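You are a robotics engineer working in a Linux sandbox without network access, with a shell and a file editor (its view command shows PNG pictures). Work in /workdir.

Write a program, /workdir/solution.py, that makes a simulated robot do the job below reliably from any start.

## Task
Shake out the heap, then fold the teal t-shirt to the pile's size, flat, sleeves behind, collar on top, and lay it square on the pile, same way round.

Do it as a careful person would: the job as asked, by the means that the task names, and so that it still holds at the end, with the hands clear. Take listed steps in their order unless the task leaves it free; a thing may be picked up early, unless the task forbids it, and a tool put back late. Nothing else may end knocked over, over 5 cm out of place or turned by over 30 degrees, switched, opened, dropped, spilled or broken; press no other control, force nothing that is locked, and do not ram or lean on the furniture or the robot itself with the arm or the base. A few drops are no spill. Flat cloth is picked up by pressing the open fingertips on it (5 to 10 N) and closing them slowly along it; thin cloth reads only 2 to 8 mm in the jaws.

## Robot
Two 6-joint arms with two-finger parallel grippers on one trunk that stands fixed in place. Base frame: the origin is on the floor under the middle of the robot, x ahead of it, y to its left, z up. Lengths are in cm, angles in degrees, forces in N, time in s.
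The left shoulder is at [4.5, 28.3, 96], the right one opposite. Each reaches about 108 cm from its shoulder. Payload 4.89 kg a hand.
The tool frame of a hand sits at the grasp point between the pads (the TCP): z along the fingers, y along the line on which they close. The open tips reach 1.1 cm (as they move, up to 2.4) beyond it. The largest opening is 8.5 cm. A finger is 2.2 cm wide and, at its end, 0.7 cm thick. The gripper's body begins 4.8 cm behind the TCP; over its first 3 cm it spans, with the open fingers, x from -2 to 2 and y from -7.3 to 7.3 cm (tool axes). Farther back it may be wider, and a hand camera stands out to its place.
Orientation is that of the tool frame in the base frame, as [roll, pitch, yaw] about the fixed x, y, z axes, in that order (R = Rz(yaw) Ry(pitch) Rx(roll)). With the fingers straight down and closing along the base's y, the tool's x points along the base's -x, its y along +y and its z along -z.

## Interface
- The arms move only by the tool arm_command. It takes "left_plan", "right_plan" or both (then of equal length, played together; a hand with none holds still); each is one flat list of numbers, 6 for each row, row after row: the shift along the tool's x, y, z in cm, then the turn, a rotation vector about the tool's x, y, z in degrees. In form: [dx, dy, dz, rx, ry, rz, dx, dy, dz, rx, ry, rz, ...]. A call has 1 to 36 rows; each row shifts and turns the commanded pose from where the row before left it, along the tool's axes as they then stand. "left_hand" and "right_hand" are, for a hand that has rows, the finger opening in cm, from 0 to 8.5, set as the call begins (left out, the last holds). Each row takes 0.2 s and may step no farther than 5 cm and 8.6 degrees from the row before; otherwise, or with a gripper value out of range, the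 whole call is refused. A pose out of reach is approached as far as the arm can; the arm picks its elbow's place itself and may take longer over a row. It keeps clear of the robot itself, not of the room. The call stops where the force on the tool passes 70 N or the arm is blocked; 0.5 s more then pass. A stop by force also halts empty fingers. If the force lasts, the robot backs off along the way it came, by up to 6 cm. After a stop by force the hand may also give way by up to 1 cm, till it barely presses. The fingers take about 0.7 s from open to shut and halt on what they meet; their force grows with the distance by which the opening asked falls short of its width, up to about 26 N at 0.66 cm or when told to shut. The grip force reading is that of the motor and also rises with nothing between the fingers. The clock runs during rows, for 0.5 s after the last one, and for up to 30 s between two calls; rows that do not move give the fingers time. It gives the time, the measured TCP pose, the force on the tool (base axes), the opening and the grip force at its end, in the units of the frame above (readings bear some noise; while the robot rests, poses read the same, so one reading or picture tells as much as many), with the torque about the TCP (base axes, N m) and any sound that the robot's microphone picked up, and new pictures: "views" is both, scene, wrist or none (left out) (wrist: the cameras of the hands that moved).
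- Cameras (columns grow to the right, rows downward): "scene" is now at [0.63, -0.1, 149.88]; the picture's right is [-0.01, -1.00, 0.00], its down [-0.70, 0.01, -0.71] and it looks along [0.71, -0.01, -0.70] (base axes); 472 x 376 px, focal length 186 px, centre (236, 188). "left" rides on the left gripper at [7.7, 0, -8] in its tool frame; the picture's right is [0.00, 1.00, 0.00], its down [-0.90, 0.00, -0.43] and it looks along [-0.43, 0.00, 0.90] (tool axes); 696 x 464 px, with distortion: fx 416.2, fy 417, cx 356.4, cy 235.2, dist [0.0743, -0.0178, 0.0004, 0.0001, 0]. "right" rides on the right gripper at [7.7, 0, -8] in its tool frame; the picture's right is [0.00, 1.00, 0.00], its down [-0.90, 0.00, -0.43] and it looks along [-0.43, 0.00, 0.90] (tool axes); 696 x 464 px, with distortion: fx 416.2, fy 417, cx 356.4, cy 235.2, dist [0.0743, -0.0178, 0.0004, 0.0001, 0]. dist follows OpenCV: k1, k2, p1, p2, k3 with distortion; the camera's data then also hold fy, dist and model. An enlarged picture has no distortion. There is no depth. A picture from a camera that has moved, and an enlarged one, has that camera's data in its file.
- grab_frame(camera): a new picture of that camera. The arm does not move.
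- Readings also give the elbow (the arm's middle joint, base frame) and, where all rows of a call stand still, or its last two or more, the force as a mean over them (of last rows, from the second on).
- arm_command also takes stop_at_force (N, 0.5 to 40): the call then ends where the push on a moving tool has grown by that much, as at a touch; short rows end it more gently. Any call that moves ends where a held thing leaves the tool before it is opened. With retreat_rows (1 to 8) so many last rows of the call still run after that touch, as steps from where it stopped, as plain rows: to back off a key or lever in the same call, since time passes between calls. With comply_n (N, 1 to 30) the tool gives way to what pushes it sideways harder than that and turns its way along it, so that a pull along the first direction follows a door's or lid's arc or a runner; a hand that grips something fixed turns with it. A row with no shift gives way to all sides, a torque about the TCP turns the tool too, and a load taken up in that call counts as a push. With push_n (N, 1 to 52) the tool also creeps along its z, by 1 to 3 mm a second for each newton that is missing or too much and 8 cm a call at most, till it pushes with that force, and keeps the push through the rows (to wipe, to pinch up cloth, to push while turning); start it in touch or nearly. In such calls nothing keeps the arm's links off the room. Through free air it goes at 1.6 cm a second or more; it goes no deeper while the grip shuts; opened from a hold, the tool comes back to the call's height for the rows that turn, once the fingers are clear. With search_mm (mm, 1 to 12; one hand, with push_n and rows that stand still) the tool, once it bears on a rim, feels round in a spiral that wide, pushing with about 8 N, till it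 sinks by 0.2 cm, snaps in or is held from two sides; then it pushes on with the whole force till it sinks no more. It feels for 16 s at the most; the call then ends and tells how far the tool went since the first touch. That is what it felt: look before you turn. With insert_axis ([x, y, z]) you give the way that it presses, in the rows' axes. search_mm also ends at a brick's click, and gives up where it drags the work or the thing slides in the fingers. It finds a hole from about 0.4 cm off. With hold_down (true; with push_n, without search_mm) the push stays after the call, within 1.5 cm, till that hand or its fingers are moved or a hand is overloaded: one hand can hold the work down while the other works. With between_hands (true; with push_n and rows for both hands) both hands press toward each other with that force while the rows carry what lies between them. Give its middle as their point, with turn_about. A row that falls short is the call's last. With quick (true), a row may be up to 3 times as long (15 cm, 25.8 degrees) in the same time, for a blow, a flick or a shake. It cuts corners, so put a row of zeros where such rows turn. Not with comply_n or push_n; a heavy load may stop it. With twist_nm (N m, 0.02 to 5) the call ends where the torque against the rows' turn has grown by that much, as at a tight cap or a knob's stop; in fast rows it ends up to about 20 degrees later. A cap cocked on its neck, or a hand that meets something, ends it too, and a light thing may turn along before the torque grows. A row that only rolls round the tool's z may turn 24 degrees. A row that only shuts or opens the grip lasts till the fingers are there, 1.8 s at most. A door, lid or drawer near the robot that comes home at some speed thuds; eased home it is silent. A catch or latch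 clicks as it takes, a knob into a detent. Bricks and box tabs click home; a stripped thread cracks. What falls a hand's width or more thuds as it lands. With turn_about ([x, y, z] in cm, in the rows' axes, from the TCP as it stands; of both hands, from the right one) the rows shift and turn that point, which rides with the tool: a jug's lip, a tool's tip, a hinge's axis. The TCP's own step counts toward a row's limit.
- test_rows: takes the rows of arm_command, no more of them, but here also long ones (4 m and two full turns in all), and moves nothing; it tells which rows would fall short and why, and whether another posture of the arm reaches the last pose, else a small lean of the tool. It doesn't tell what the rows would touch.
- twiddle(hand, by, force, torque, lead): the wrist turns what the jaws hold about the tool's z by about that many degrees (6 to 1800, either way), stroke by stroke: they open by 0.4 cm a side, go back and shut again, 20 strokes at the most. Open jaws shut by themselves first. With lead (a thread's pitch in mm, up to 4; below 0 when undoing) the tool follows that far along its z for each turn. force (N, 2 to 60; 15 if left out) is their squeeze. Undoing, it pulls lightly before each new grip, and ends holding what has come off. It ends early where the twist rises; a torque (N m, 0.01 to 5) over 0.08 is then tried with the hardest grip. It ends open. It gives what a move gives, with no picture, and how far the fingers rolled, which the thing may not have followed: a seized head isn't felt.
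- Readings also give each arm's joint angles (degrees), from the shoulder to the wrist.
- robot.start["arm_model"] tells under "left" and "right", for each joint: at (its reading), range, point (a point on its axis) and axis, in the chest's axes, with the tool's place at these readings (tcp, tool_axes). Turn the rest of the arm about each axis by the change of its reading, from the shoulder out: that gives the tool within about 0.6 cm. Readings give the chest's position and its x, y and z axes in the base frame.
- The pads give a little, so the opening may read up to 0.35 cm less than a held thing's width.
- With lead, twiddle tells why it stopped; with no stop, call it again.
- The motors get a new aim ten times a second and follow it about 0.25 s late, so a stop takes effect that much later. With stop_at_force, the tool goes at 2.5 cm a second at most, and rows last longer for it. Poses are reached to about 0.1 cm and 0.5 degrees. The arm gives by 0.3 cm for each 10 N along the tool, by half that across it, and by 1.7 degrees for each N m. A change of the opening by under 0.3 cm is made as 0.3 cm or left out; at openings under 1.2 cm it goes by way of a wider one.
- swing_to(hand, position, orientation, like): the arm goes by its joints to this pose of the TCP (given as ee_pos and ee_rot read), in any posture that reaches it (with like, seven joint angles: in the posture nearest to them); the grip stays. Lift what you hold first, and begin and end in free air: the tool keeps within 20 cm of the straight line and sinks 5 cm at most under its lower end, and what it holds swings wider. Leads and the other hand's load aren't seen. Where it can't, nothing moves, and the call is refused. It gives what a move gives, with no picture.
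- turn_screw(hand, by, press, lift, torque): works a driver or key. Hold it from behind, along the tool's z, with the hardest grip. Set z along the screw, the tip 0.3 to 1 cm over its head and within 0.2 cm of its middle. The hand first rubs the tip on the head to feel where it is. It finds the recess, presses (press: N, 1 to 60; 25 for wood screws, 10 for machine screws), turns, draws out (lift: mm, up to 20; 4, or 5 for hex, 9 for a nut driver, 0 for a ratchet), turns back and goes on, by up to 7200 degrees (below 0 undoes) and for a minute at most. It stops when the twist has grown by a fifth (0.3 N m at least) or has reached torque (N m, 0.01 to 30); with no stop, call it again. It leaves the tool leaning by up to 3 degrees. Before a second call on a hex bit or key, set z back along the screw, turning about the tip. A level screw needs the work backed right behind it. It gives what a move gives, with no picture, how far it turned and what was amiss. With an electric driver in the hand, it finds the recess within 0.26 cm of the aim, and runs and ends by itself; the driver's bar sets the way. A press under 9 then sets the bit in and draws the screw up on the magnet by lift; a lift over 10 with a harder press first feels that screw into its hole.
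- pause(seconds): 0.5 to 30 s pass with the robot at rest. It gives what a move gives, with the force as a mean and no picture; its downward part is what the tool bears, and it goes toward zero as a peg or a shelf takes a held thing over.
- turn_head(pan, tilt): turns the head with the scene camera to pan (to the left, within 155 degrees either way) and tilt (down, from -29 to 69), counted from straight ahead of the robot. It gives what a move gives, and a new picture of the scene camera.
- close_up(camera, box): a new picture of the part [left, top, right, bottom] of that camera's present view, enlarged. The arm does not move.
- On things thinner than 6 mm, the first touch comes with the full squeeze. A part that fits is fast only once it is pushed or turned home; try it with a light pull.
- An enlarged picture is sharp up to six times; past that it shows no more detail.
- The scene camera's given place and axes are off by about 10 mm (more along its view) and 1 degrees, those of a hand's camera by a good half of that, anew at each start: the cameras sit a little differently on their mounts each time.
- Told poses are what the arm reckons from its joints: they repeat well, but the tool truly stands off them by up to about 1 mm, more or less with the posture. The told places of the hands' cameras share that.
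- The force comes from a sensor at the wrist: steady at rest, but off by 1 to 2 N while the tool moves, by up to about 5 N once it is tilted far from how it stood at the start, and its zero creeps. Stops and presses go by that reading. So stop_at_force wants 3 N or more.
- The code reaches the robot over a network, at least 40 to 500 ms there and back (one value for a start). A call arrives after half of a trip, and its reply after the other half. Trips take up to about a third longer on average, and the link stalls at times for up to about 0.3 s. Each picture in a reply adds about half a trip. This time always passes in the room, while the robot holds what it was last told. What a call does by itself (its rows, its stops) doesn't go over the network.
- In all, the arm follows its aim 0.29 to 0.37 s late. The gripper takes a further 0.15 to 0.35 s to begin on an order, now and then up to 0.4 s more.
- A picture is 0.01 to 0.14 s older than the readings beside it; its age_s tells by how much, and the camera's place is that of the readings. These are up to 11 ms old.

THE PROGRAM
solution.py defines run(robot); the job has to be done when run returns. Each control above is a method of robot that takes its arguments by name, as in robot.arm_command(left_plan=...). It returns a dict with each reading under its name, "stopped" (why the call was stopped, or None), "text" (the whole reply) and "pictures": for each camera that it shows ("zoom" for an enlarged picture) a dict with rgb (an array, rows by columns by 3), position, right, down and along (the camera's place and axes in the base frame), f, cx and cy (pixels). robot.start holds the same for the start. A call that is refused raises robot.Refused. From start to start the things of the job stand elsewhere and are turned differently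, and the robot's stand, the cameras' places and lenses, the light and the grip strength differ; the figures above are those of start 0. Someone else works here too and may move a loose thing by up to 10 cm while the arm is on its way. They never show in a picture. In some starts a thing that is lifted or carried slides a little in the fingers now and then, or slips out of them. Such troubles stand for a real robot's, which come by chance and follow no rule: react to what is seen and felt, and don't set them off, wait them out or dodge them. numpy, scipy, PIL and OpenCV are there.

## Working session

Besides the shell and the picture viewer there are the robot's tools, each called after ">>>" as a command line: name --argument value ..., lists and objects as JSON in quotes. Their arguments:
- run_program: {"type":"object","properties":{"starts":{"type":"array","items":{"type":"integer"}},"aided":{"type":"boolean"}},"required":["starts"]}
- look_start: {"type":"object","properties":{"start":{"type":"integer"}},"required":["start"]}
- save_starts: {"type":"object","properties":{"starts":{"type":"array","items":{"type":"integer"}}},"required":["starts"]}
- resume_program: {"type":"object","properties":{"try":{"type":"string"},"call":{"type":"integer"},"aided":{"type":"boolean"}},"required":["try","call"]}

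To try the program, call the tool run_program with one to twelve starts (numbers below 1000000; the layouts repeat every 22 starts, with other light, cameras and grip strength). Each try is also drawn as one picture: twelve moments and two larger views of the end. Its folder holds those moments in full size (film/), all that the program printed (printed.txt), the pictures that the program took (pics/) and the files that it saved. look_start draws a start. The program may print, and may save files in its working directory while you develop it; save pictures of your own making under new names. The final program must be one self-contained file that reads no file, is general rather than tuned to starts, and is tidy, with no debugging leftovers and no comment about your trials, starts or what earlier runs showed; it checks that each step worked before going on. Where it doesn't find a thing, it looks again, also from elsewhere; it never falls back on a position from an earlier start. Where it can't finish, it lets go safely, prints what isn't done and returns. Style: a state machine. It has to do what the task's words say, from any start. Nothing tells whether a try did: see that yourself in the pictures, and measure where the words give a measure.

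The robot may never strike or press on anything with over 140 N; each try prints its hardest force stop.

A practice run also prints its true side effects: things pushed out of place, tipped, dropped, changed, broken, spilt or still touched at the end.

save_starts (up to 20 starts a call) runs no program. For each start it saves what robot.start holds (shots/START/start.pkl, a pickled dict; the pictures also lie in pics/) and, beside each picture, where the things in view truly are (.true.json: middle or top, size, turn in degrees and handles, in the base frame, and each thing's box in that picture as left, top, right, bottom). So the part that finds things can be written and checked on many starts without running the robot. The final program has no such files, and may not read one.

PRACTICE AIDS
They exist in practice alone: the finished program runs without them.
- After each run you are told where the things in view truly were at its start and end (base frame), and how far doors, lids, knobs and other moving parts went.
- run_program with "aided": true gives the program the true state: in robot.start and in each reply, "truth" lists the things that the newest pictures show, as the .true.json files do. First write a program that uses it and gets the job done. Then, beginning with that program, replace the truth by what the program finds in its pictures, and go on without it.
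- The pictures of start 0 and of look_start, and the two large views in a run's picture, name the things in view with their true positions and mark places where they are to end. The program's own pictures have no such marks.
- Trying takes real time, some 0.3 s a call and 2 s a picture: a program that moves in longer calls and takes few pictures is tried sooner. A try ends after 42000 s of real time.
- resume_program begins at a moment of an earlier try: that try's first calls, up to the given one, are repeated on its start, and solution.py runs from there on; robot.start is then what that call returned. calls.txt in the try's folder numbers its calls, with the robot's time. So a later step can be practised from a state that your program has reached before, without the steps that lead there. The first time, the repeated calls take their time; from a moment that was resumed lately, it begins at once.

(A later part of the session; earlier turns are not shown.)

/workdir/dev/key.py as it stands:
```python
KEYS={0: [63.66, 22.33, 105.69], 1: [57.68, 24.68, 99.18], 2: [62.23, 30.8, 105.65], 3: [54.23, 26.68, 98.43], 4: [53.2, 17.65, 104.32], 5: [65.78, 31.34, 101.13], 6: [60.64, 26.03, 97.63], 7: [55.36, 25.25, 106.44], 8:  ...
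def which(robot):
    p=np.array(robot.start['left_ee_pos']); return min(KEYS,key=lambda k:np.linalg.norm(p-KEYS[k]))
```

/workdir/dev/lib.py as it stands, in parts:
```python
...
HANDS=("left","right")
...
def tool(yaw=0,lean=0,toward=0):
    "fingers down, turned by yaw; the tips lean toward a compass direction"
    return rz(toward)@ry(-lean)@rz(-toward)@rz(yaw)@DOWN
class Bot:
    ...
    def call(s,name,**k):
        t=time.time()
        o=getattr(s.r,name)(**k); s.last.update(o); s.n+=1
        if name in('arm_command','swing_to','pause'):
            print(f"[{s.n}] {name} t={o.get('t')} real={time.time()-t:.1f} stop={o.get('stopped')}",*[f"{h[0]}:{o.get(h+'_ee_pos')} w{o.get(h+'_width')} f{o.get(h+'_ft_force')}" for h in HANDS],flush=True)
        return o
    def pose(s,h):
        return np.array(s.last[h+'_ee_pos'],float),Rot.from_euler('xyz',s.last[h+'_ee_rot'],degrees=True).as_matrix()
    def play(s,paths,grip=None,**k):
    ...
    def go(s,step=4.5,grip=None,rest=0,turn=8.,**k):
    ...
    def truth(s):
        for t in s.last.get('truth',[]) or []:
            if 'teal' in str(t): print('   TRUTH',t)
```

>>> run_program --starts '[0,2,3]' --aided true

```text
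start 0: the program ran to its end; ended at 29 s after 18 calls; force stops 0; side effects: none; picture: runs/005_start0/film.png
truly, at the start (base frame, cm): small teal t-shirt middle [73.5, 2.5, 76.2], its own corners (two of the hem, then the upper outer ends) [[67.4, 2.1, 73.1], [70.9, 1.5, 73.2], [76.9, -6.7, 73.1], [68.4, 10.0, 73.1]], the middle of its top edge [83.2, 0.7, 73.2], 21% lying open; folded small t-shirt middle [87.8, -32.7, 76.1], turned -66.0 degrees
truly, at the end (base frame, cm): small teal t-shirt middle [76.5, -18.9, 75.6], its own corners (two of the hem, then the upper outer ends) [[70.5, -31.4, 74.1], [72.6, -25.7, 74.4], [73.3, -21.7, 80.4], [73.5, -9.3, 75.9]], the middle of its top edge [78.8, -20.5, 73.1], 22% lying open
 real=37.1 stop=None l:[68.04, 10.04, 119.64] w0.48 f[-0.5, 0.3, -0.3] r:[73.92, -8.02, 119.7] w0.4 f[0.0, 0.2, -0.8]
   TRUTH {'name': 'small teal t-shirt', 'centre': [72.0, 0.6, 112.5], 'corners': [[75.1, -10.5, 115.7], [80.9, 0.5, 111.5], [69.3, 13.0, 112.9], [65.0, 10.9, 116.1]], 'top_z': 121.2, 'own_corners': [[70.5, -8.3, 103.5], [72.5, -3.4, 108.4], [73.7, -9.0, 116.3], [66.4, 9.6, 114.2]], 'lies_open': 0.17, 'neck': [68.6, 3.0, 100.8]}
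[10] arm_command t=18.3 real=23.0 stop=None l:[71.91, 23.51, 122.1] w0.48 f[-0.3, -15.8, -1.0] r:[71.81, -15.47, 121.93] w0.4 f[0.1, 16.1, -1.0]
   TRUTH {'name': 'small teal t-shirt', 'centre': [72.5, 2.9, 117.1], 'corners': [[70.7, -17.0, 116.1], [72.2, -17.1, 118.3], [73.3, 24.9, 115.4], [68.9, 24.1, 118.8]], 'top_z': 121.0, 'own_corners': [[69.1, -1.7, 108.4], [70.8, -4.7, 113.4], [72.0, -16.2, 118.4], [70.1, 22.7, 116.7]], 'lies_open': 0.18, 'neck': [72.5, 7.5, 109.0]}
[12] arm_command t=20.1 real=19.4 stop=None l:[71.86, 23.39, 130.39] w0.48 f[-0.6, -14.9, -1.2] r:[71.77, -15.48, 128.04] w0.4 f[0.6, 15.8, 0.1]
   TRUTH {'name': 'small teal t-shirt', 'centre': [72.4, 3.0, 124.2], 'corners': [[70.5, -16.9, 122.2], [72.1, -17.0, 124.3], [73.3, 25.0, 123.7], [68.9, 24.0, 127.0]], 'top_z': 129.1, 'own_corners': [[68.9, -1.1, 115.3], [70.5, -4.4, 120.0], [71.9, -16.2, 124.5], [70.2, 22.7, 124.9]], 'lies_open': 0.18, 'neck': [72.0, 8.1, 116.3]}
[14] arm_command t=22.1 real=25.4 stop=None l:[85.15, 28.69, 115.32] w0.48 f[-4.6, -25.5, 1.3] r:[79.81, -11.62, 117.13] w0.36 f[3.6, 25.4, -1.6]
   TRUTH {'name': 'small teal t-shirt', 'centre': [82.9, 7.2, 111.6], 'corners': [[80.2, -13.2, 114.4], [86.3, 29.3, 109.5], [82.1, 29.3, 112.2], [79.1, -12.6, 110.9]], 'top_z': 115.7, 'own_corners': [[79.4, 2.8, 103.6], [79.9, -0.7, 108.3], [80.3, -11.9, 113.6], [82.9, 27.6, 110.0]], 'lies_open': 0.18, 'neck': [83.3, 11.4, 103.6]}
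[16] arm_command t=24.9 real=32.8 stop=None l:[85.11, 28.2, 115.29] w3.96 f[0.3, 0.3, 0.2] r:[79.82, -11.06, 116.96] w3.96 f[0.1, -0.2, -0.3]
[17] arm_command t=28.1 real=9.6 stop=None l:[66.48, 13.41, 111.0] w3.96 f[-0.6, 0.6, -0.4] r:[59.78, -36.58, 111.16] w3.96 f[0.7, 0.3, -0.7]
   TRUTH {'name': 'small teal t-shirt', 'centre': [76.5, -18.9, 75.6], 'corners': [[71.7, -31.7, 74.2], [84.9, -22.0, 74.7], [78.0, -5.4, 74.3], [67.4, -14.6, 74.0]], 'top_z': 81.2, 'own_corners': [[70.5, -31.4, 74.1], [72.6, -25.7, 74.4], [73.3, -21.7, 80.4], [73.5, -9.3, 75.9]], 'lies_open': 0.22, 'neck': [78.8, -20.5, 73.1]}

start 2: the program ran to its end; ended at 25 s after 11 calls; force stops 0; side effects: child tee is still touched; picture: runs/005_start2/film.png
truly, at the start (base frame, cm): small teal t-shirt middle [73.5, 2.5, 76.2], its own corners (two of the hem, then the upper outer ends) [[67.4, 2.1, 73.1], [70.9, 1.5, 73.2], [76.9, -6.7, 73.1], [68.4, 10.0, 73.1]], the middle of its top edge [83.2, 0.7, 73.2], 21% lying open; folded small t-shirt middle [80.4, -31.4, 76.1], turned -72.0 degrees
truly, at the end (base frame, cm): small teal t-shirt middle [68.6, 7.2, 106.4], its own corners (two of the hem, then the upper outer ends) [[70.7, -3.4, 99.8], [69.2, 4.4, 84.7], [68.8, 13.5, 87.5], [68.1, 5.6, 123.6]], the middle of its top edge [63.8, 6.3, 107.7], 12% lying open; folded small t-shirt middle [80.4, -31.4, 76.1], turned -72.0 degrees; folded small t-shirt middle [80.2, -30.7, 74.0], turned -75.0 degrees
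-34.97, 109.99] w8.51 f[0.4, 0.2, 0.0]
[4] arm_command t=8.7 real=9.5 stop=None l:[68.38, 9.43, 75.94] w4.03 f[-0.2, 0.3, 1.5] r:[59.98, -34.97, 109.99] w8.51 f[0.4, 0.3, 0.2]
t_mean force: [0.41, 0.1, 0.05]
right_wrist_torque: [-0.05, 0.06, 0.0]
right_width: 8.51
right_finger_force: 0.0
right_joint angles: [-6.8, 5.1, 0.0, 90.9, 96.1, 90.0, -6.8]
right_elbow: [9.89, -41.79, 138.3]
left joints allow a turn about the tool's z of: [190.0, -150.0]
chest position: [0.01, 0.01, 95.99]
chest axes: [[1.0, 0.0, 0.0], [0.0, 1.0, 0.0], [0.0, 0.0, 1.0]]
head pan, tilt: [0.0, 39.9]
[5] arm_command t=14.7 real=70.6 stop=None l:[68.49, 9.41, 75.96] w0.59 f[-1.0, -1.6, 7.9] r:[59.96, -34.98, 110.0] w8.51 f[0.4, 0.2, 0.0]
 [0.4, 0.2, 0.0]
right_wrist_torque: [-0.02, 0.06, 0.0]
right_width: 8.51
right_finger_force: 0.1
right_joint angles: [-6.8, 5.1, 0.0, 90.9, 96.1, 90.0, -6.8]
right_elbow: [9.89, -41.79, 138.3]
left joints allow a turn about the tool's z of: [190.0, -150.0]
chest position: [-0.01, -0.0, 95.99]
chest axes: [[1.0, 0.0, 0.0002], [0.0, 1.0, 0.0001], [-0.0002, -0.0001, 1.0]]
head pan, tilt: [0.0, 39.9]
[6] arm_command t=18.7 real=41.6 stop=None l:[68.22, 5.69, 126.44] w0.59 f[0.4, 0.2, -1.1] r:[59.98, -34.98, 109.99] w8.51 f[-0.3, 0.1, -0.3]
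   TRUTH {'name': 'small teal t-shirt', 'centre': [70.1, 5.1, 106.4], 'corners': [[80.3, -1.3, 93.0], [78.4, 4.9, 87.9], [61.1, 9.0, 97.8], [58.7, 3.1, 99.7]], 'top_z': 126.6, 'own_corners': [[58.7, 3.1, 99.7], [67.2, 3.3, 84.8], [76.2, 5.4, 87.7], [68.2, 5.8, 123.5]], 'lies_open': 0.12, 'neck': [68.5, 9.5, 107.9]}
[8] arm_command t=20.5 real=14.3 stop=None l:[68.24, 5.7, 126.59] w0.59 f[0.4, -0.3, -1.1] r:[59.98, -34.96, 110.0] w8.51 f[-0.3, 0.0, -0.2]
   TRUTH {'name': 'small teal t-shirt', 'centre': [70.1, 5.5, 106.6], 'corners': [[79.8, -1.1, 93.0], [78.5, 5.5, 88.1], [61.7, 10.4, 97.7], [58.9, 3.6, 99.9]], 'top_z': 126.7, 'own_corners': [[58.9, 3.6, 99.9], [67.2, 4.8, 84.9], [76.4, 6.1, 87.9], [68.2, 5.8, 123.7]], 'lies_open': 0.12, 'neck': [68.6, 9.6, 108.1]}
[10] arm_command t=24.5 real=37.3 stop=None l:[68.18, 5.74, 126.51] w0.59 f[0.3, 0.1, -0.8] r:[59.98, -34.97, 109.99] w8.51 f[0.1, -0.6, -0.1]
   TRUTH {'name': 'small teal t-shirt', 'centre': [68.6, 7.3, 106.4], 'corners': [[69.4, -4.4, 99.7], [76.2, 16.1, 92.5], [69.8, 15.4, 87.7], [63.0, -0.1, 97.2]], 'top_z': 126.7, 'own_corners': [[70.3, -3.7, 99.8], [69.7, 4.2, 84.7], [68.6, 13.6, 87.5], [68.1, 5.6, 123.6]], 'lies_open': 0.12, 'neck': [64.0, 6.1, 107.7]}

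start 3: the program ran to its end; ended at 15 s after 10 calls; force stops 0; side effects: none; picture: runs/005_start3/film.png
truly, at the start (base frame, cm): small teal t-shirt middle [73.5, 2.5, 76.2], its own corners (two of the hem, then the upper outer ends) [[67.4, 2.1, 73.1], [70.9, 1.5, 73.2], [76.9, -6.7, 73.1], [68.4, 10.0, 73.1]], the middle of its top edge [83.2, 0.7, 73.2], 21% lying open; folded small t-shirt middle [77.6, -40.1, 76.1], turned -88.0 degrees; folded small t-shirt middle [77.4, -39.7, 74.0], turned -91.0 degrees
truly, at the end (base frame, cm): small teal t-shirt middle [73.5, 2.5, 76.0], its own corners (two of the hem, then the upper outer ends) [[67.4, 2.1, 73.1], [70.9, 1.5, 73.2], [76.9, -6.7, 73.1], [68.4, 10.0, 73.1]], the middle of its top edge [83.2, 0.7, 73.2], 21% lying open; folded small t-shirt middle [77.6, -40.1, 76.1], turned -88.0 degrees; folded small t-shirt middle [77.4, -39.7, 74.0], turned -91.0 degrees
[2] arm_command t=3.3 real=1.2 stop=None l:[73.01, 2.0, 95.02] w4.05 f[0.1, -0.2, 0.0] r:[60.03, -35.03, 110.04] w8.53 f[0.1, 0.0, -0.4]
[3] arm_command t=4.6 real=4.0 stop=None l:[73.01, 2.0, 82.94] w4.05 f[0.4, 0.2, 0.3] r:[59.99, -35.0, 109.99] w8.53 f[-0.1, 0.1, -0.9]
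[4] arm_command t=7.8 real=18.8 stop=None l:[73.01, 2.01, 82.93] w0.0 f[0.2, 0.2, 0.7] r:[59.98, -34.99, 110.0] w8.53 f[0.1, -0.1, -0.6]
[5] arm_command t=10.7 real=5.4 stop=None l:[68.75, 4.56, 125.51] w0.0 f[1.3, 1.0, 0.0] r:[60.0, -34.97, 110.0] w8.53 f[0.0, -0.1, -0.1]
   TRUTH {'name': 'small teal t-shirt', 'centre': [73.5, 2.5, 76.0], 'corners': [[77.2, -7.9, 73.9], [85.5, 2.4, 73.2], [66.5, 12.0, 73.4], [62.6, 2.2, 74.2]], 'top_z': 83.5, 'own_corners': [[67.4, 2.1, 73.1], [70.9, 1.5, 73.2], [76.9, -6.7, 73.1], [68.4, 10.0, 73.1]], 'lies_open': 0.21, 'neck': [83.2, 0.7, 73.2]}
[7] arm_command t=11.7 real=0.6 stop=None l:[68.67, 4.66, 125.65] w0.0 f[0.4, 0.2, -0.4] r:[59.99, -34.97, 110.02] w8.53 f[-0.2, -0.3, -0.1]
   TRUTH {'name': 'small teal t-shirt', 'centre': [73.5, 2.5, 76.0], 'corners': [[77.2, -7.9, 73.9], [85.5, 2.4, 73.2], [66.5, 12.0, 73.4], [62.6, 2.2, 74.2]], 'top_z': 83.5, 'own_corners': [[67.4, 2.1, 73.1], [70.9, 1.5, 73.2], [76.9, -6.7, 73.1], [68.4, 10.0, 73.1]], 'lies_open': 0.21, 'neck': [83.2, 0.7, 73.2]}
[9] arm_command t=15.0 real=1.8 stop=None l:[68.54, 4.67, 125.58] w0.0 f[0.7, 0.0, -0.5] r:[59.99, -34.97, 110.02] w8.53 f[-0.1, -0.1, -0.1]
   TRUTH {'name': 'small teal t-shirt', 'centre': [73.5, 2.5, 76.0], 'corners': [[77.2, -7.9, 73.9], [85.5, 2.4, 73.2], [66.5, 12.0, 73.4], [62.6, 2.2, 74.2]], 'top_z': 83.5, 'own_corners': [[67.4, 2.1, 73.1], [70.9, 1.5, 73.2], [76.9, -6.7, 73.1], [68.4, 10.0, 73.1]], 'lies_open': 0.21, 'neck': [83.2, 0.7, 73.2]}
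```

```bash
cd /workdir; cat > dev/mont.py <<'EOF'
import sys,cv2,numpy as np,glob,os
def mont(files,out,cols=4,w=400,h=320):
    T=[]
    for f in files:
        im=cv2.imread(f); s=min(w/im.shape[1],h/im.shape[0]); im=cv2.resize(im,None,fx=s,fy=s,interpolation=cv2.INTER_AREA)
        t=np.zeros((h,w,3),np.uint8); t[:im.shape[0],:im.shape[1]]=im[:h,:w]
        lab=f.split('/')[1].split('_')[-1].replace('start','s')+' '+os.path.basename(f)[:-4] if f.startswith('runs') else os.path.basename(f)[:-4]
        cv2.putText(t,lab,(3,14),0,.45,(0,0,0),3); cv2.putText(t,lab,(3,14),0,.45,(0,255,255),1); T.append(t)
    while len(T)%cols: T.append(np.zeros((h,w,3),np.uint8))
    cv2.imwrite(out,np.vstack([np.hstack(T[i:i+cols]) for i in range(0,len(T),cols)]))
if __name__=='__main__':
    cols,w,h=map(int,sys.argv[1].split(','))
    mont(sys.argv[2:],'pics/m.png',cols,w,h)
EOF
for s in 0 2 3; do grep -o 'real=[0-9.]*' runs/005_start$s/printed.txt | cut -d= -f2 | paste -sd+ | python3 -c "print(eval(input()))"; done; grep '^\[' runs/005_start0/printed.txt; ls runs/005_start0/pics/*.png runs/005_start2/pics/*.png; python3 dev/mont.py 4,400,320 runs/005_start0/pics/*zoom.png runs/005_start2/pics/*zoom.png runs/005_start0/pics/0{05,06,07,08}_*t.png 2>&1 | tail -1
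```

```text
249.29999999999998
183.89999999999998
31.8
[2] arm_command t=4.4 real=1.7 stop=None l:[65.95, 14.04, 95.05] w8.52 f[-0.1, 0.4, 0.3] r:[71.95, -13.98, 94.97] w8.52 f[0.0, -0.1, -0.2]
[3] arm_command t=6.4 real=3.9 stop=None l:[68.47, 9.36, 76.55] w4.0 f[0.0, 0.7, 0.5] r:[75.95, -5.76, 76.6] w4.0 f[0.0, -0.3, -0.3]
[4] arm_command t=7.5 real=9.1 stop=None l:[68.47, 9.36, 76.06] w4.0 f[0.1, 0.4, 2.1] r:[75.97, -5.75, 76.58] w4.0 f[0.0, 0.2, -0.5]
[5] arm_command t=9.1 real=18.1 stop=None l:[68.54, 9.39, 76.0] w0.52 f[0.9, -0.9, 6.8] r:[75.96, -5.75, 76.58] w4.0 f[0.3, 0.0, -0.2]
[6] arm_command t=10.3 real=16.6 stop=None l:[68.54, 9.39, 76.01] w0.52 f[1.0, -0.5, 6.6] r:[75.94, -5.75, 75.91] w4.0 f[0.3, 0.0, 0.3]
[0.28, 0.14, 0.12]
[7] arm_command t=13.7 real=52.6 stop=None l:[68.52, 9.4, 76.01] w0.52 f[0.8, -0.4, 6.7] r:[75.94, -5.7, 75.8] w0.4 f[-1.3, 1.3, 5.9]
[8] arm_command t=16.5 real=37.1 stop=None l:[68.04, 10.04, 119.64] w0.48 f[-0.5, 0.3, -0.3] r:[73.92, -8.02, 119.7] w0.4 f[0.0, 0.2, -0.8]
[10] arm_command t=18.3 real=23.0 stop=None l:[71.91, 23.51, 122.1] w0.48 f[-0.3, -15.8, -1.0] r:[71.81, -15.47, 121.93] w0.4 f[0.1, 16.1, -1.0]
[12] arm_command t=20.1 real=19.4 stop=None l:[71.86, 23.39, 130.39] w0.48 f[-0.6, -14.9, -1.2] r:[71.77, -15.48, 128.04] w0.4 f[0.6, 15.8, 0.1]
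[14] arm_command t=22.1 real=25.4 stop=None l:[85.15, 28.69, 115.32] w0.48 f[-4.6, -25.5, 1.3] r:[79.81, -11.62, 117.13] w0.36 f[3.6, 25.4, -1.6]
[16] arm_command t=24.9 real=32.8 stop=None l:[85.11, 28.2, 115.29] w3.96 f[0.3, 0.3, 0.2] r:[79.82, -11.06, 116.96] w3.96 f[0.1, -0.2, -0.3]
[17] arm_command t=28.1 real=9.6 stop=None l:[66.48, 13.41, 111.0] w3.96 f[-0.6, 0.6, -0.4] r:[59.78, -36.58, 111.16] w3.96 f[0.7, 0.3, -0.7]
runs/005_start0/pics/000_left.png
runs/005_start0/pics/000_right.png
runs/005_start0/pics/000_scene.png
runs/005_start0/pics/001_scene.png
runs/005_start0/pics/006_left.png
runs/005_start0/pics/008_right.png
runs/005_start0/pics/011_zoom.png
runs/005_start0/pics/013_zoom.png
runs/005_start0/pics/016_zoom.png
runs/005_start0/pics/018_zoom.png
runs/005_start0/pics/020_left.png
runs/005_start0/pics/020_right.png
runs/005_start0/pics/020_scene.png
runs/005_start0/pics/021_zoom.png
runs/005_start2/pics/000_left.png
runs/005_start2/pics/000_right.png
runs/005_start2/pics/000_scene.png
runs/005_start2/pics/001_scene.png
runs/005_start2/pics/006_left.png
runs/005_start2/pics/009_zoom.png
runs/005_start2/pics/012_zoom.png
runs/005_start2/pics/014_zoom.png
AttributeError: 'NoneType' object has no attribute 'shape'
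```

```bash
cd /workdir; python3 dev/mont.py 3,472,376 runs/005_start0/pics/*zoom.png runs/005_start2/pics/*zoom.png runs/005_start2/pics/006_left.png
```

```text
(no output)
```

View /workdir/pics/m.png

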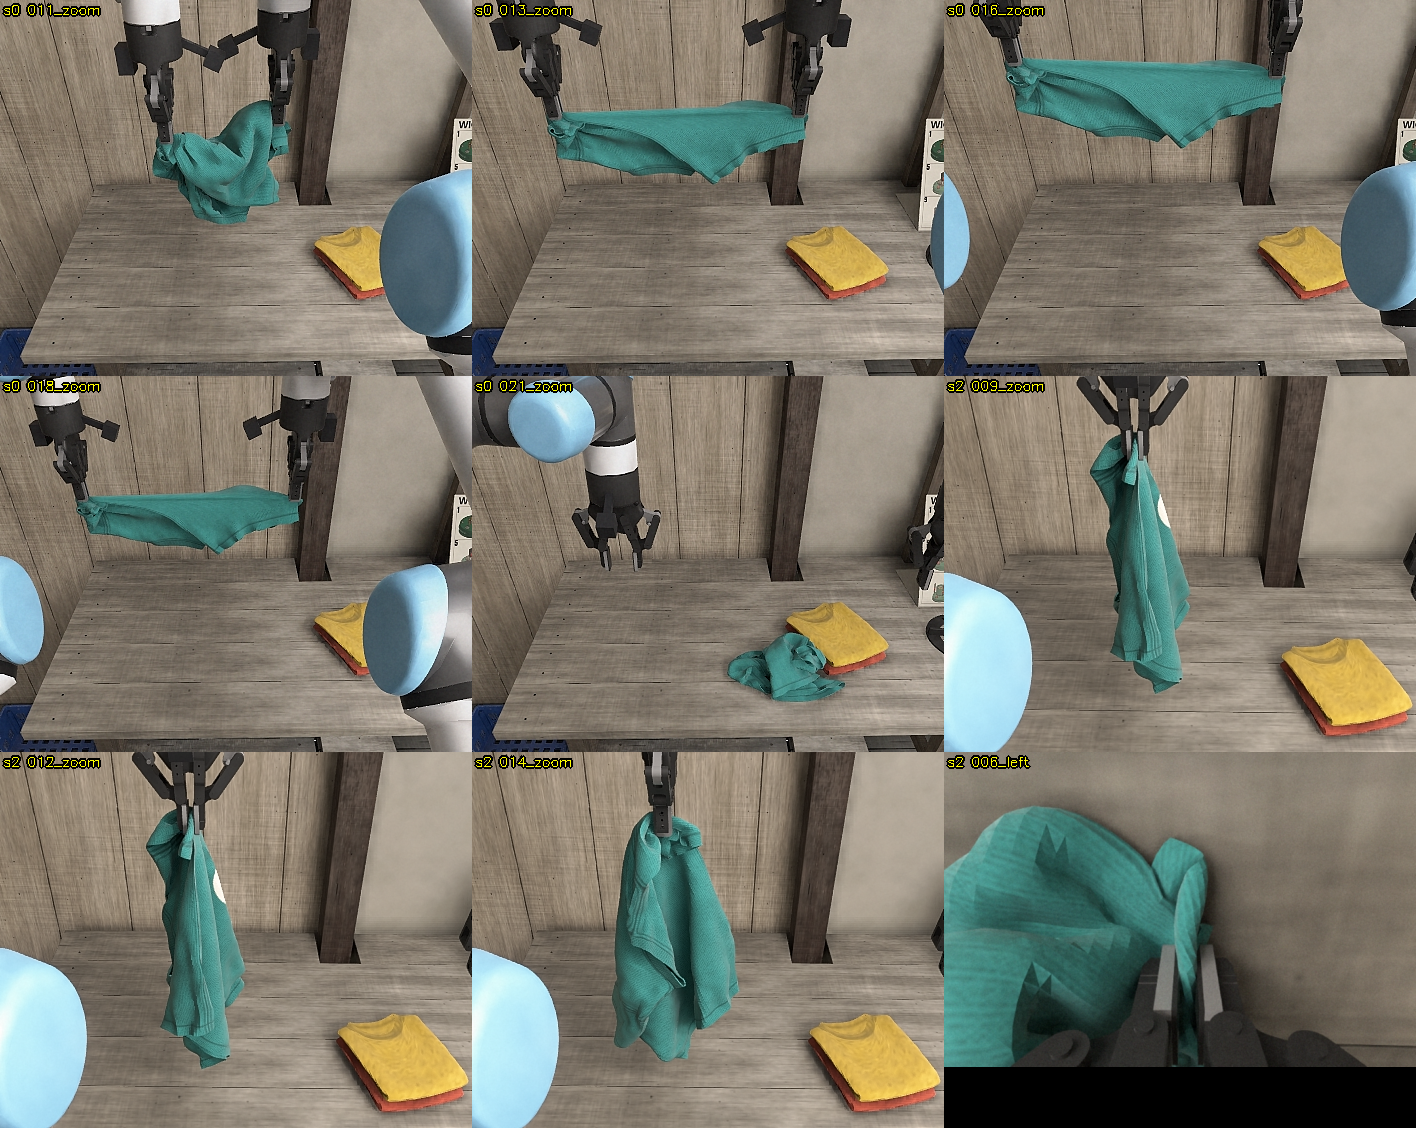

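```bash
cd /workdir; cat >> dev/lib.py <<'EOF'

TABLE=73.0
BASE={'left':np.array([6.,42.]),'right':np.array([6.,-42.])}
SIDE={'left':1,'right':-1}
OTHER={'left':'right','right':'left'}
def unit(v): v=np.asarray(v,float); return v/np.linalg.norm(v)
def heading(v): return np.degrees(np.arctan2(v[1],v[0]))
def slack(h,p,R):
    z=R[:,2]; w=np.asarray(p,float)-24.2*z; d=w[:2]-BASE[h]
    a=np.arctan2(d[1],d[0])+SIDE[h]*np.arcsin(13.35/np.linalg.norm(d))
    e=np.array([np.cos(a),np.sin(a),0]); n=np.array([-e[1],e[0],0])
    a5=unit(np.cross(z,n)); q=w-10*a5
    return 81.6-np.hypot((q[:2]-BASE[h])@e[:2],q[2]-96)
def reach(h,p,yaw=0,margin=1.5,least=0):
    t=heading(np.asarray(p)[:2]-BASE[h])
    for lean in range(least,80,2):
        R=tool(yaw,lean,t)
        if slack(h,p,R)>margin: return (np.array(p,float),R)
    raise Exception(f'unreachable {h} {p}')
def reach_flat(h,p,yaw,margin=1.0):
    for lean in range(0,50,2):
        for sgn in (0,180):
            R=tool(yaw,lean,yaw+sgn)
            if slack(h,p,R)>margin: return R
    raise Exception(f'unreachable {h} {p}')
def project(c,P):
    d=np.asarray(P,float)-c['position']
    z=d@c['along']; x=d@c['right']/z; y=d@c['down']/z
    if c.get('dist') is not None:
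        k1,k2,p1,p2,k3=c['dist']; r=x*x+y*y
        z=np.where(r>1.6,-1,z); s=1+k1*r+k2*r*r+k3*r**3
        x,y=x*s+2*p1*x*y+p2*(r+2*x*x),y*s+p1*(r+2*y*y)+2*p2*x*y
    u=c['cx']+c['f']*x; v=c['cy']+c.get('fy',c['f'])*y
    return np.stack([np.where(z>0,u,-1e4),np.where(z>0,v,-1e4)],-1)
def rays(c,uv):
    uv=np.asarray(uv,float).reshape(-1,1,2)
    K=np.array([[c['f'],0,c['cx']],[0,c.get('fy',c['f']),c['cy']],[0,0,1]])
    n=cv2.undistortPoints(uv,K,np.array(c['dist']) if c.get('dist') is not None else None).reshape(-1,2)
    return n[:,:1]*c['right']+n[:,1:]*c['down']+c['along']
def on_plane(c,uv,value,axis=2):
    d=rays(c,uv); return c['position']+d*((value-c['position'][axis])/d[:,axis])[:,None]
def teal(rgb):
    f=cv2.GaussianBlur(rgb,(0,0),0.8).astype(np.float32); r,g,b=f[...,0],f[...,1],f[...,2]
    m=((g-r)>0.22*g+3)&((b-r)>0.12*g)&(b<1.15*g)&(b>0.62*g)
    return cv2.morphologyEx(m.astype(np.uint8),cv2.MORPH_OPEN,np.ones((3,3),np.uint8))
def outline(mask):
    cs,_=cv2.findContours(mask,cv2.RETR_EXTERNAL,cv2.CHAIN_APPROX_NONE)
    return max(cs,key=cv2.contourArea)[:,0,:]+0.5
def shirt(b):
    for t in b.last.get('truth',[]) or []:
        if 'teal' in t['name']: return t
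def named(b,p):
    t=shirt(b)
    if not t: return ''
    d=[np.linalg.norm(np.array(c)-p) for c in t['own_corners']]
    return 'ABCD'[int(np.argmin(d))]+f' {min(d):.1f} all {np.round(d,1)} open {t["lies_open"]}'
def zoom(b,P,size=60):
    c=b.scene; uv=project(c,P); r=c['f']*size/2/((np.asarray(P)-c['position'])@c['along'])
    box=[max(0,uv[0]-r*1.25),max(0,uv[1]-r),min(472,uv[0]+r*1.25),min(376,uv[1]+r)]
    return b.call('close_up',camera='scene',box=[int(v) for v in box])['pictures']['zoom']
def pinch(b,w=3.5,**pts):
    b.go(grip={h:w for h in pts},**{h:[((p[0],p[1],TABLE+9),R),((p[0],p[1],TABLE+3.0),R)] for h,(p,R) in pts.items()})
    b.call('arm_command',**{h+'_plan':[0]*6*2 for h in pts},push_n=7)
    o=b.call('arm_command',**{h+'_plan':[0]*6 for h in pts},**{h+'_hand':0 for h in pts},push_n=7,views='wrist')
def shake(b,hands,n=2,a=-12):
    paths={}
    for h in hands:
        p,R=b.pose(h); paths[h]=[(p+[0,0,d],R) for d in [a,a,0,0]*n]
    b.play(paths,quick=True)
EOF
cat > dev/e3.py <<'EOF'
PARK={'left':((58,38,105),tool(0)),'right':((58,-32,105),tool(0))}
def run(robot):
    b=Bot(robot); k=which(robot)
    b.scene=b.call('turn_head',pan=4,tilt=38)['pictures']['scene']
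    c=b.go(left=((66,6,104),tool(0)),right=PARK['right'],views='wrist')['pictures']['left']
    P=on_plane(c,outline(teal(c['rgb'])),TABLE+1)[:,:2]; mid=P.mean(0)
    a=np.radians([60,-100,120,180,20,-150][k%6]); u=np.array([np.cos(a),np.sin(a)])
    tip=P[np.argmax(P@u)]-1.5*u
    h='left'
    pinch(b,left=(tip,reach_flat(h,(*tip,75),(heading(u)+90)%180-90)))
    for i in range(3):
        s=SIDE[h]; g=OTHER[h]
        top=np.array([74,10-s*4,135.])
        if i==0: b.go(**{h:reach(h,top)})
        shake(b,[h])
        c=zoom(b,top-[0,0,30],75); Q=on_plane(c,outline(teal(c['rgb'])),top[0],0); L=top[2]-Q[:,2].min()
        print('hang',h,round(L,1),named(b,b.pose(h)[0])); b.truth()
        tail=20
        p1=top.copy(); p1[2]=min(top[2],TABLE+L+1); p1[1]=10-s*14
        p2=p1+[0,s*30,-tail+2]
        look=((68,10-s*14,100),tool(0))
        b.go(**{h:[reach(h,p1),reach(h,p2)]},step=3.5)
        c=b.go(**{g:look},views='wrist')['pictures'][g]
        zoom(b,(76,10,85),60)
        P=on_plane(c,outline(teal(c['rgb'])),TABLE+.4)[:,:2]
        d=np.linalg.norm(P-p2[:2],axis=1); d[(P[:,1]-p2[1])*s>0]=0
        tip=P[np.argmax(d)]; near=P[np.linalg.norm(P-tip,axis=1)<5]; u=unit(tip-near.mean(0))
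        print('tip',tip,u,named(b,np.array([*tip,TABLE])))
        q=tip-1.6*u
        yaw=(heading(u)+s*90+90)%180-90-s*90
        pinch(b,**{g:(q,reach_flat(g,(*q,75),yaw))})
        b.go(**{g:[((*q,90),None),reach(g,(74,10-s*14,120),yaw)],h:[(None,None),reach(h,(74,10+s*14,120))]})
        if i<2:
            b.go(**{h:reach(h,(74,10+s*18,118)),g:reach(g,(74,10-s*4,135))},grip={h:5})
            b.go(**{h:PARK[h]},grip={h:8.5})
            h=g
    for w in range(40,70,3):
        b.go(**{x:reach(x,(74,10+SIDE[x]*w/2,120),SIDE[x]*90 if x==g else 0) for x in HANDS},rest=1)
        f=(b.last['right_ft_force'][1]-b.last['left_ft_force'][1])/2
        if f>2.5: break
    print('span',w)
    shake(b,HANDS,a=-8)
    zoom(b,(74,10,100),70); b.truth()
    b.go(**{x:[reach(x,(88,10+SIDE[x]*w/2,108),SIDE[x]*90 if x==g else 0),reach(x,(64,10+SIDE[x]*w/2,79),SIDE[x]*90 if x==g else 0)] for x in HANDS},step=3.5)
    zoom(b,(78,10,75),60); b.truth()
EOF
cat dev/lib.py dev/key.py dev/e3.py > solution.py; python3 -c "
exec(open('solution.py').read())
print(slack('left',(68.22,5.69,126.44),tool(0)),slack('left',(73.49,1.95,118.02),tool(0)),slack('right',(79.81,-11.62,117.13),tool(0)))
for h,p in [('left',(74,6,135)),('left',(74,-4,135)),('right',(74,14,135)),('right',(74,24,135)),('right',(74,24,120)),('right',(88,-20,108)),('left',(88,40,108))]:
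    try: R=reach(h,p)[1]; print(h,p,np.degrees(np.arccos(-R[2,2])))
    except Exception as e: print(e)
"
```

```text
-0.13866599358217968 -0.07172926375666577 -0.7017653385961893
left (74, 6, 135) 26.000000000000025
left (74, -4, 135) 34.00000000000001
right (74, 14, 135) 43.999999999999986
right (74, 24, 135) 59.99999999999999
right (74, 24, 120) 38.000000000000014
right (88, -20, 108) 6.000000000000086
left (88, 40, 108) 0.0
```

```bash
cd /workdir; cat > dev/e3.py <<'EOF'
PARK={'left':((58,38,105),tool(0)),'right':((58,-32,105),tool(0))}
def run(robot):
    b=Bot(robot); k=which(robot)
    b.scene=b.call('turn_head',pan=4,tilt=38)['pictures']['scene']
    c=b.go(left=((66,6,104),tool(0)),right=PARK['right'],views='wrist')['pictures']['left']
    P=on_plane(c,outline(teal(c['rgb'])),TABLE+1)[:,:2]; mid=P.mean(0)
    a=np.radians([60,-100,120,180,20,-150][k%6]); u=np.array([np.cos(a),np.sin(a)])
    tip=P[np.argmax(P@u)]-1.5*u
    h='left'
    pinch(b,left=(tip,reach_flat(h,(*tip,75),(heading(u)+90)%180-90)))
    top=np.array([77,6,134.])
    for i in range(3):
        s=SIDE[h]; g=OTHER[h]
        if i==0: b.go(**{h:[((*tip,90),None),reach(h,top)]})
        shake(b,[h])
        c=zoom(b,top-[0,0,30],75); Q=on_plane(c,outline(teal(c['rgb'])),top[0],0); L=top[2]-Q[:,2].min()
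        print('hang',h,round(L,1),named(b,b.pose(h)[0])); b.truth()
        tail=18
        p1=top.copy(); p1[2]=min(top[2],TABLE+L+1)
        p2=p1+[-15,s*24,-tail]
        look=((68,6-s*8,100),tool(0))
        b.go(**{h:[reach(h,p1),reach(h,p2)]},step=3.5)
        c=b.go(**{g:look},views='wrist')['pictures'][g]
        zoom(b,(76,10,85),60)
        P=on_plane(c,outline(teal(c['rgb'])),TABLE+.4)[:,:2]
        v=unit((p1-p2)[:2]); d=P@v
        tip=P[np.argmax(d)]; near=P[np.linalg.norm(P-tip,axis=1)<5]; u=unit(tip-near.mean(0))
        print('tip',tip,u,named(b,np.array([*tip,TABLE])))
        q=tip-1.6*u
        yaw=(heading(u)-s*45+90)%180-90+s*45
        pinch(b,**{g:(q,reach_flat(g,(*q,75),yaw))})
        if i<2:
            b.go(**{g:[((*q,90),None),reach(g,(76,0-s*6,122),yaw)],h:[(None,None),reach(h,(70,s*24,120))]})
            b.go(**{h:reach(h,(66,s*32,118)),g:reach(g,top)},grip={h:5})
            b.go(**{h:PARK[h]},grip={h:8.5})
            h=g
    Y={g:-SIDE[g]*90,h:0}
    b.go(**{g:[((*q,90),None),reach(g,(74,8-s*17,120),Y[g])],h:[(None,None),reach(h,(74,8+s*17,120))]})
    for w in range(40,70,3):
        b.go(**{x:reach(x,(74,8+SIDE[x]*w/2,120),Y[x]) for x in HANDS})
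        f=(b.last['right_ft_force'][1]-b.last['left_ft_force'][1])/2
        if f>2.5: break
    print('span',w)
    shake(b,HANDS,a=-8)
    zoom(b,(74,10,100),70); b.truth()
    b.go(**{x:[reach(x,(88,14+SIDE[x]*w/2,108),Y[x]),reach(x,(64,14+SIDE[x]*w/2,79),Y[x])] for x in HANDS},step=3.5)
    zoom(b,(78,10,75),60); b.truth()
EOF
cat dev/lib.py dev/key.py dev/e3.py > solution.py
```

```text
(no output)
```

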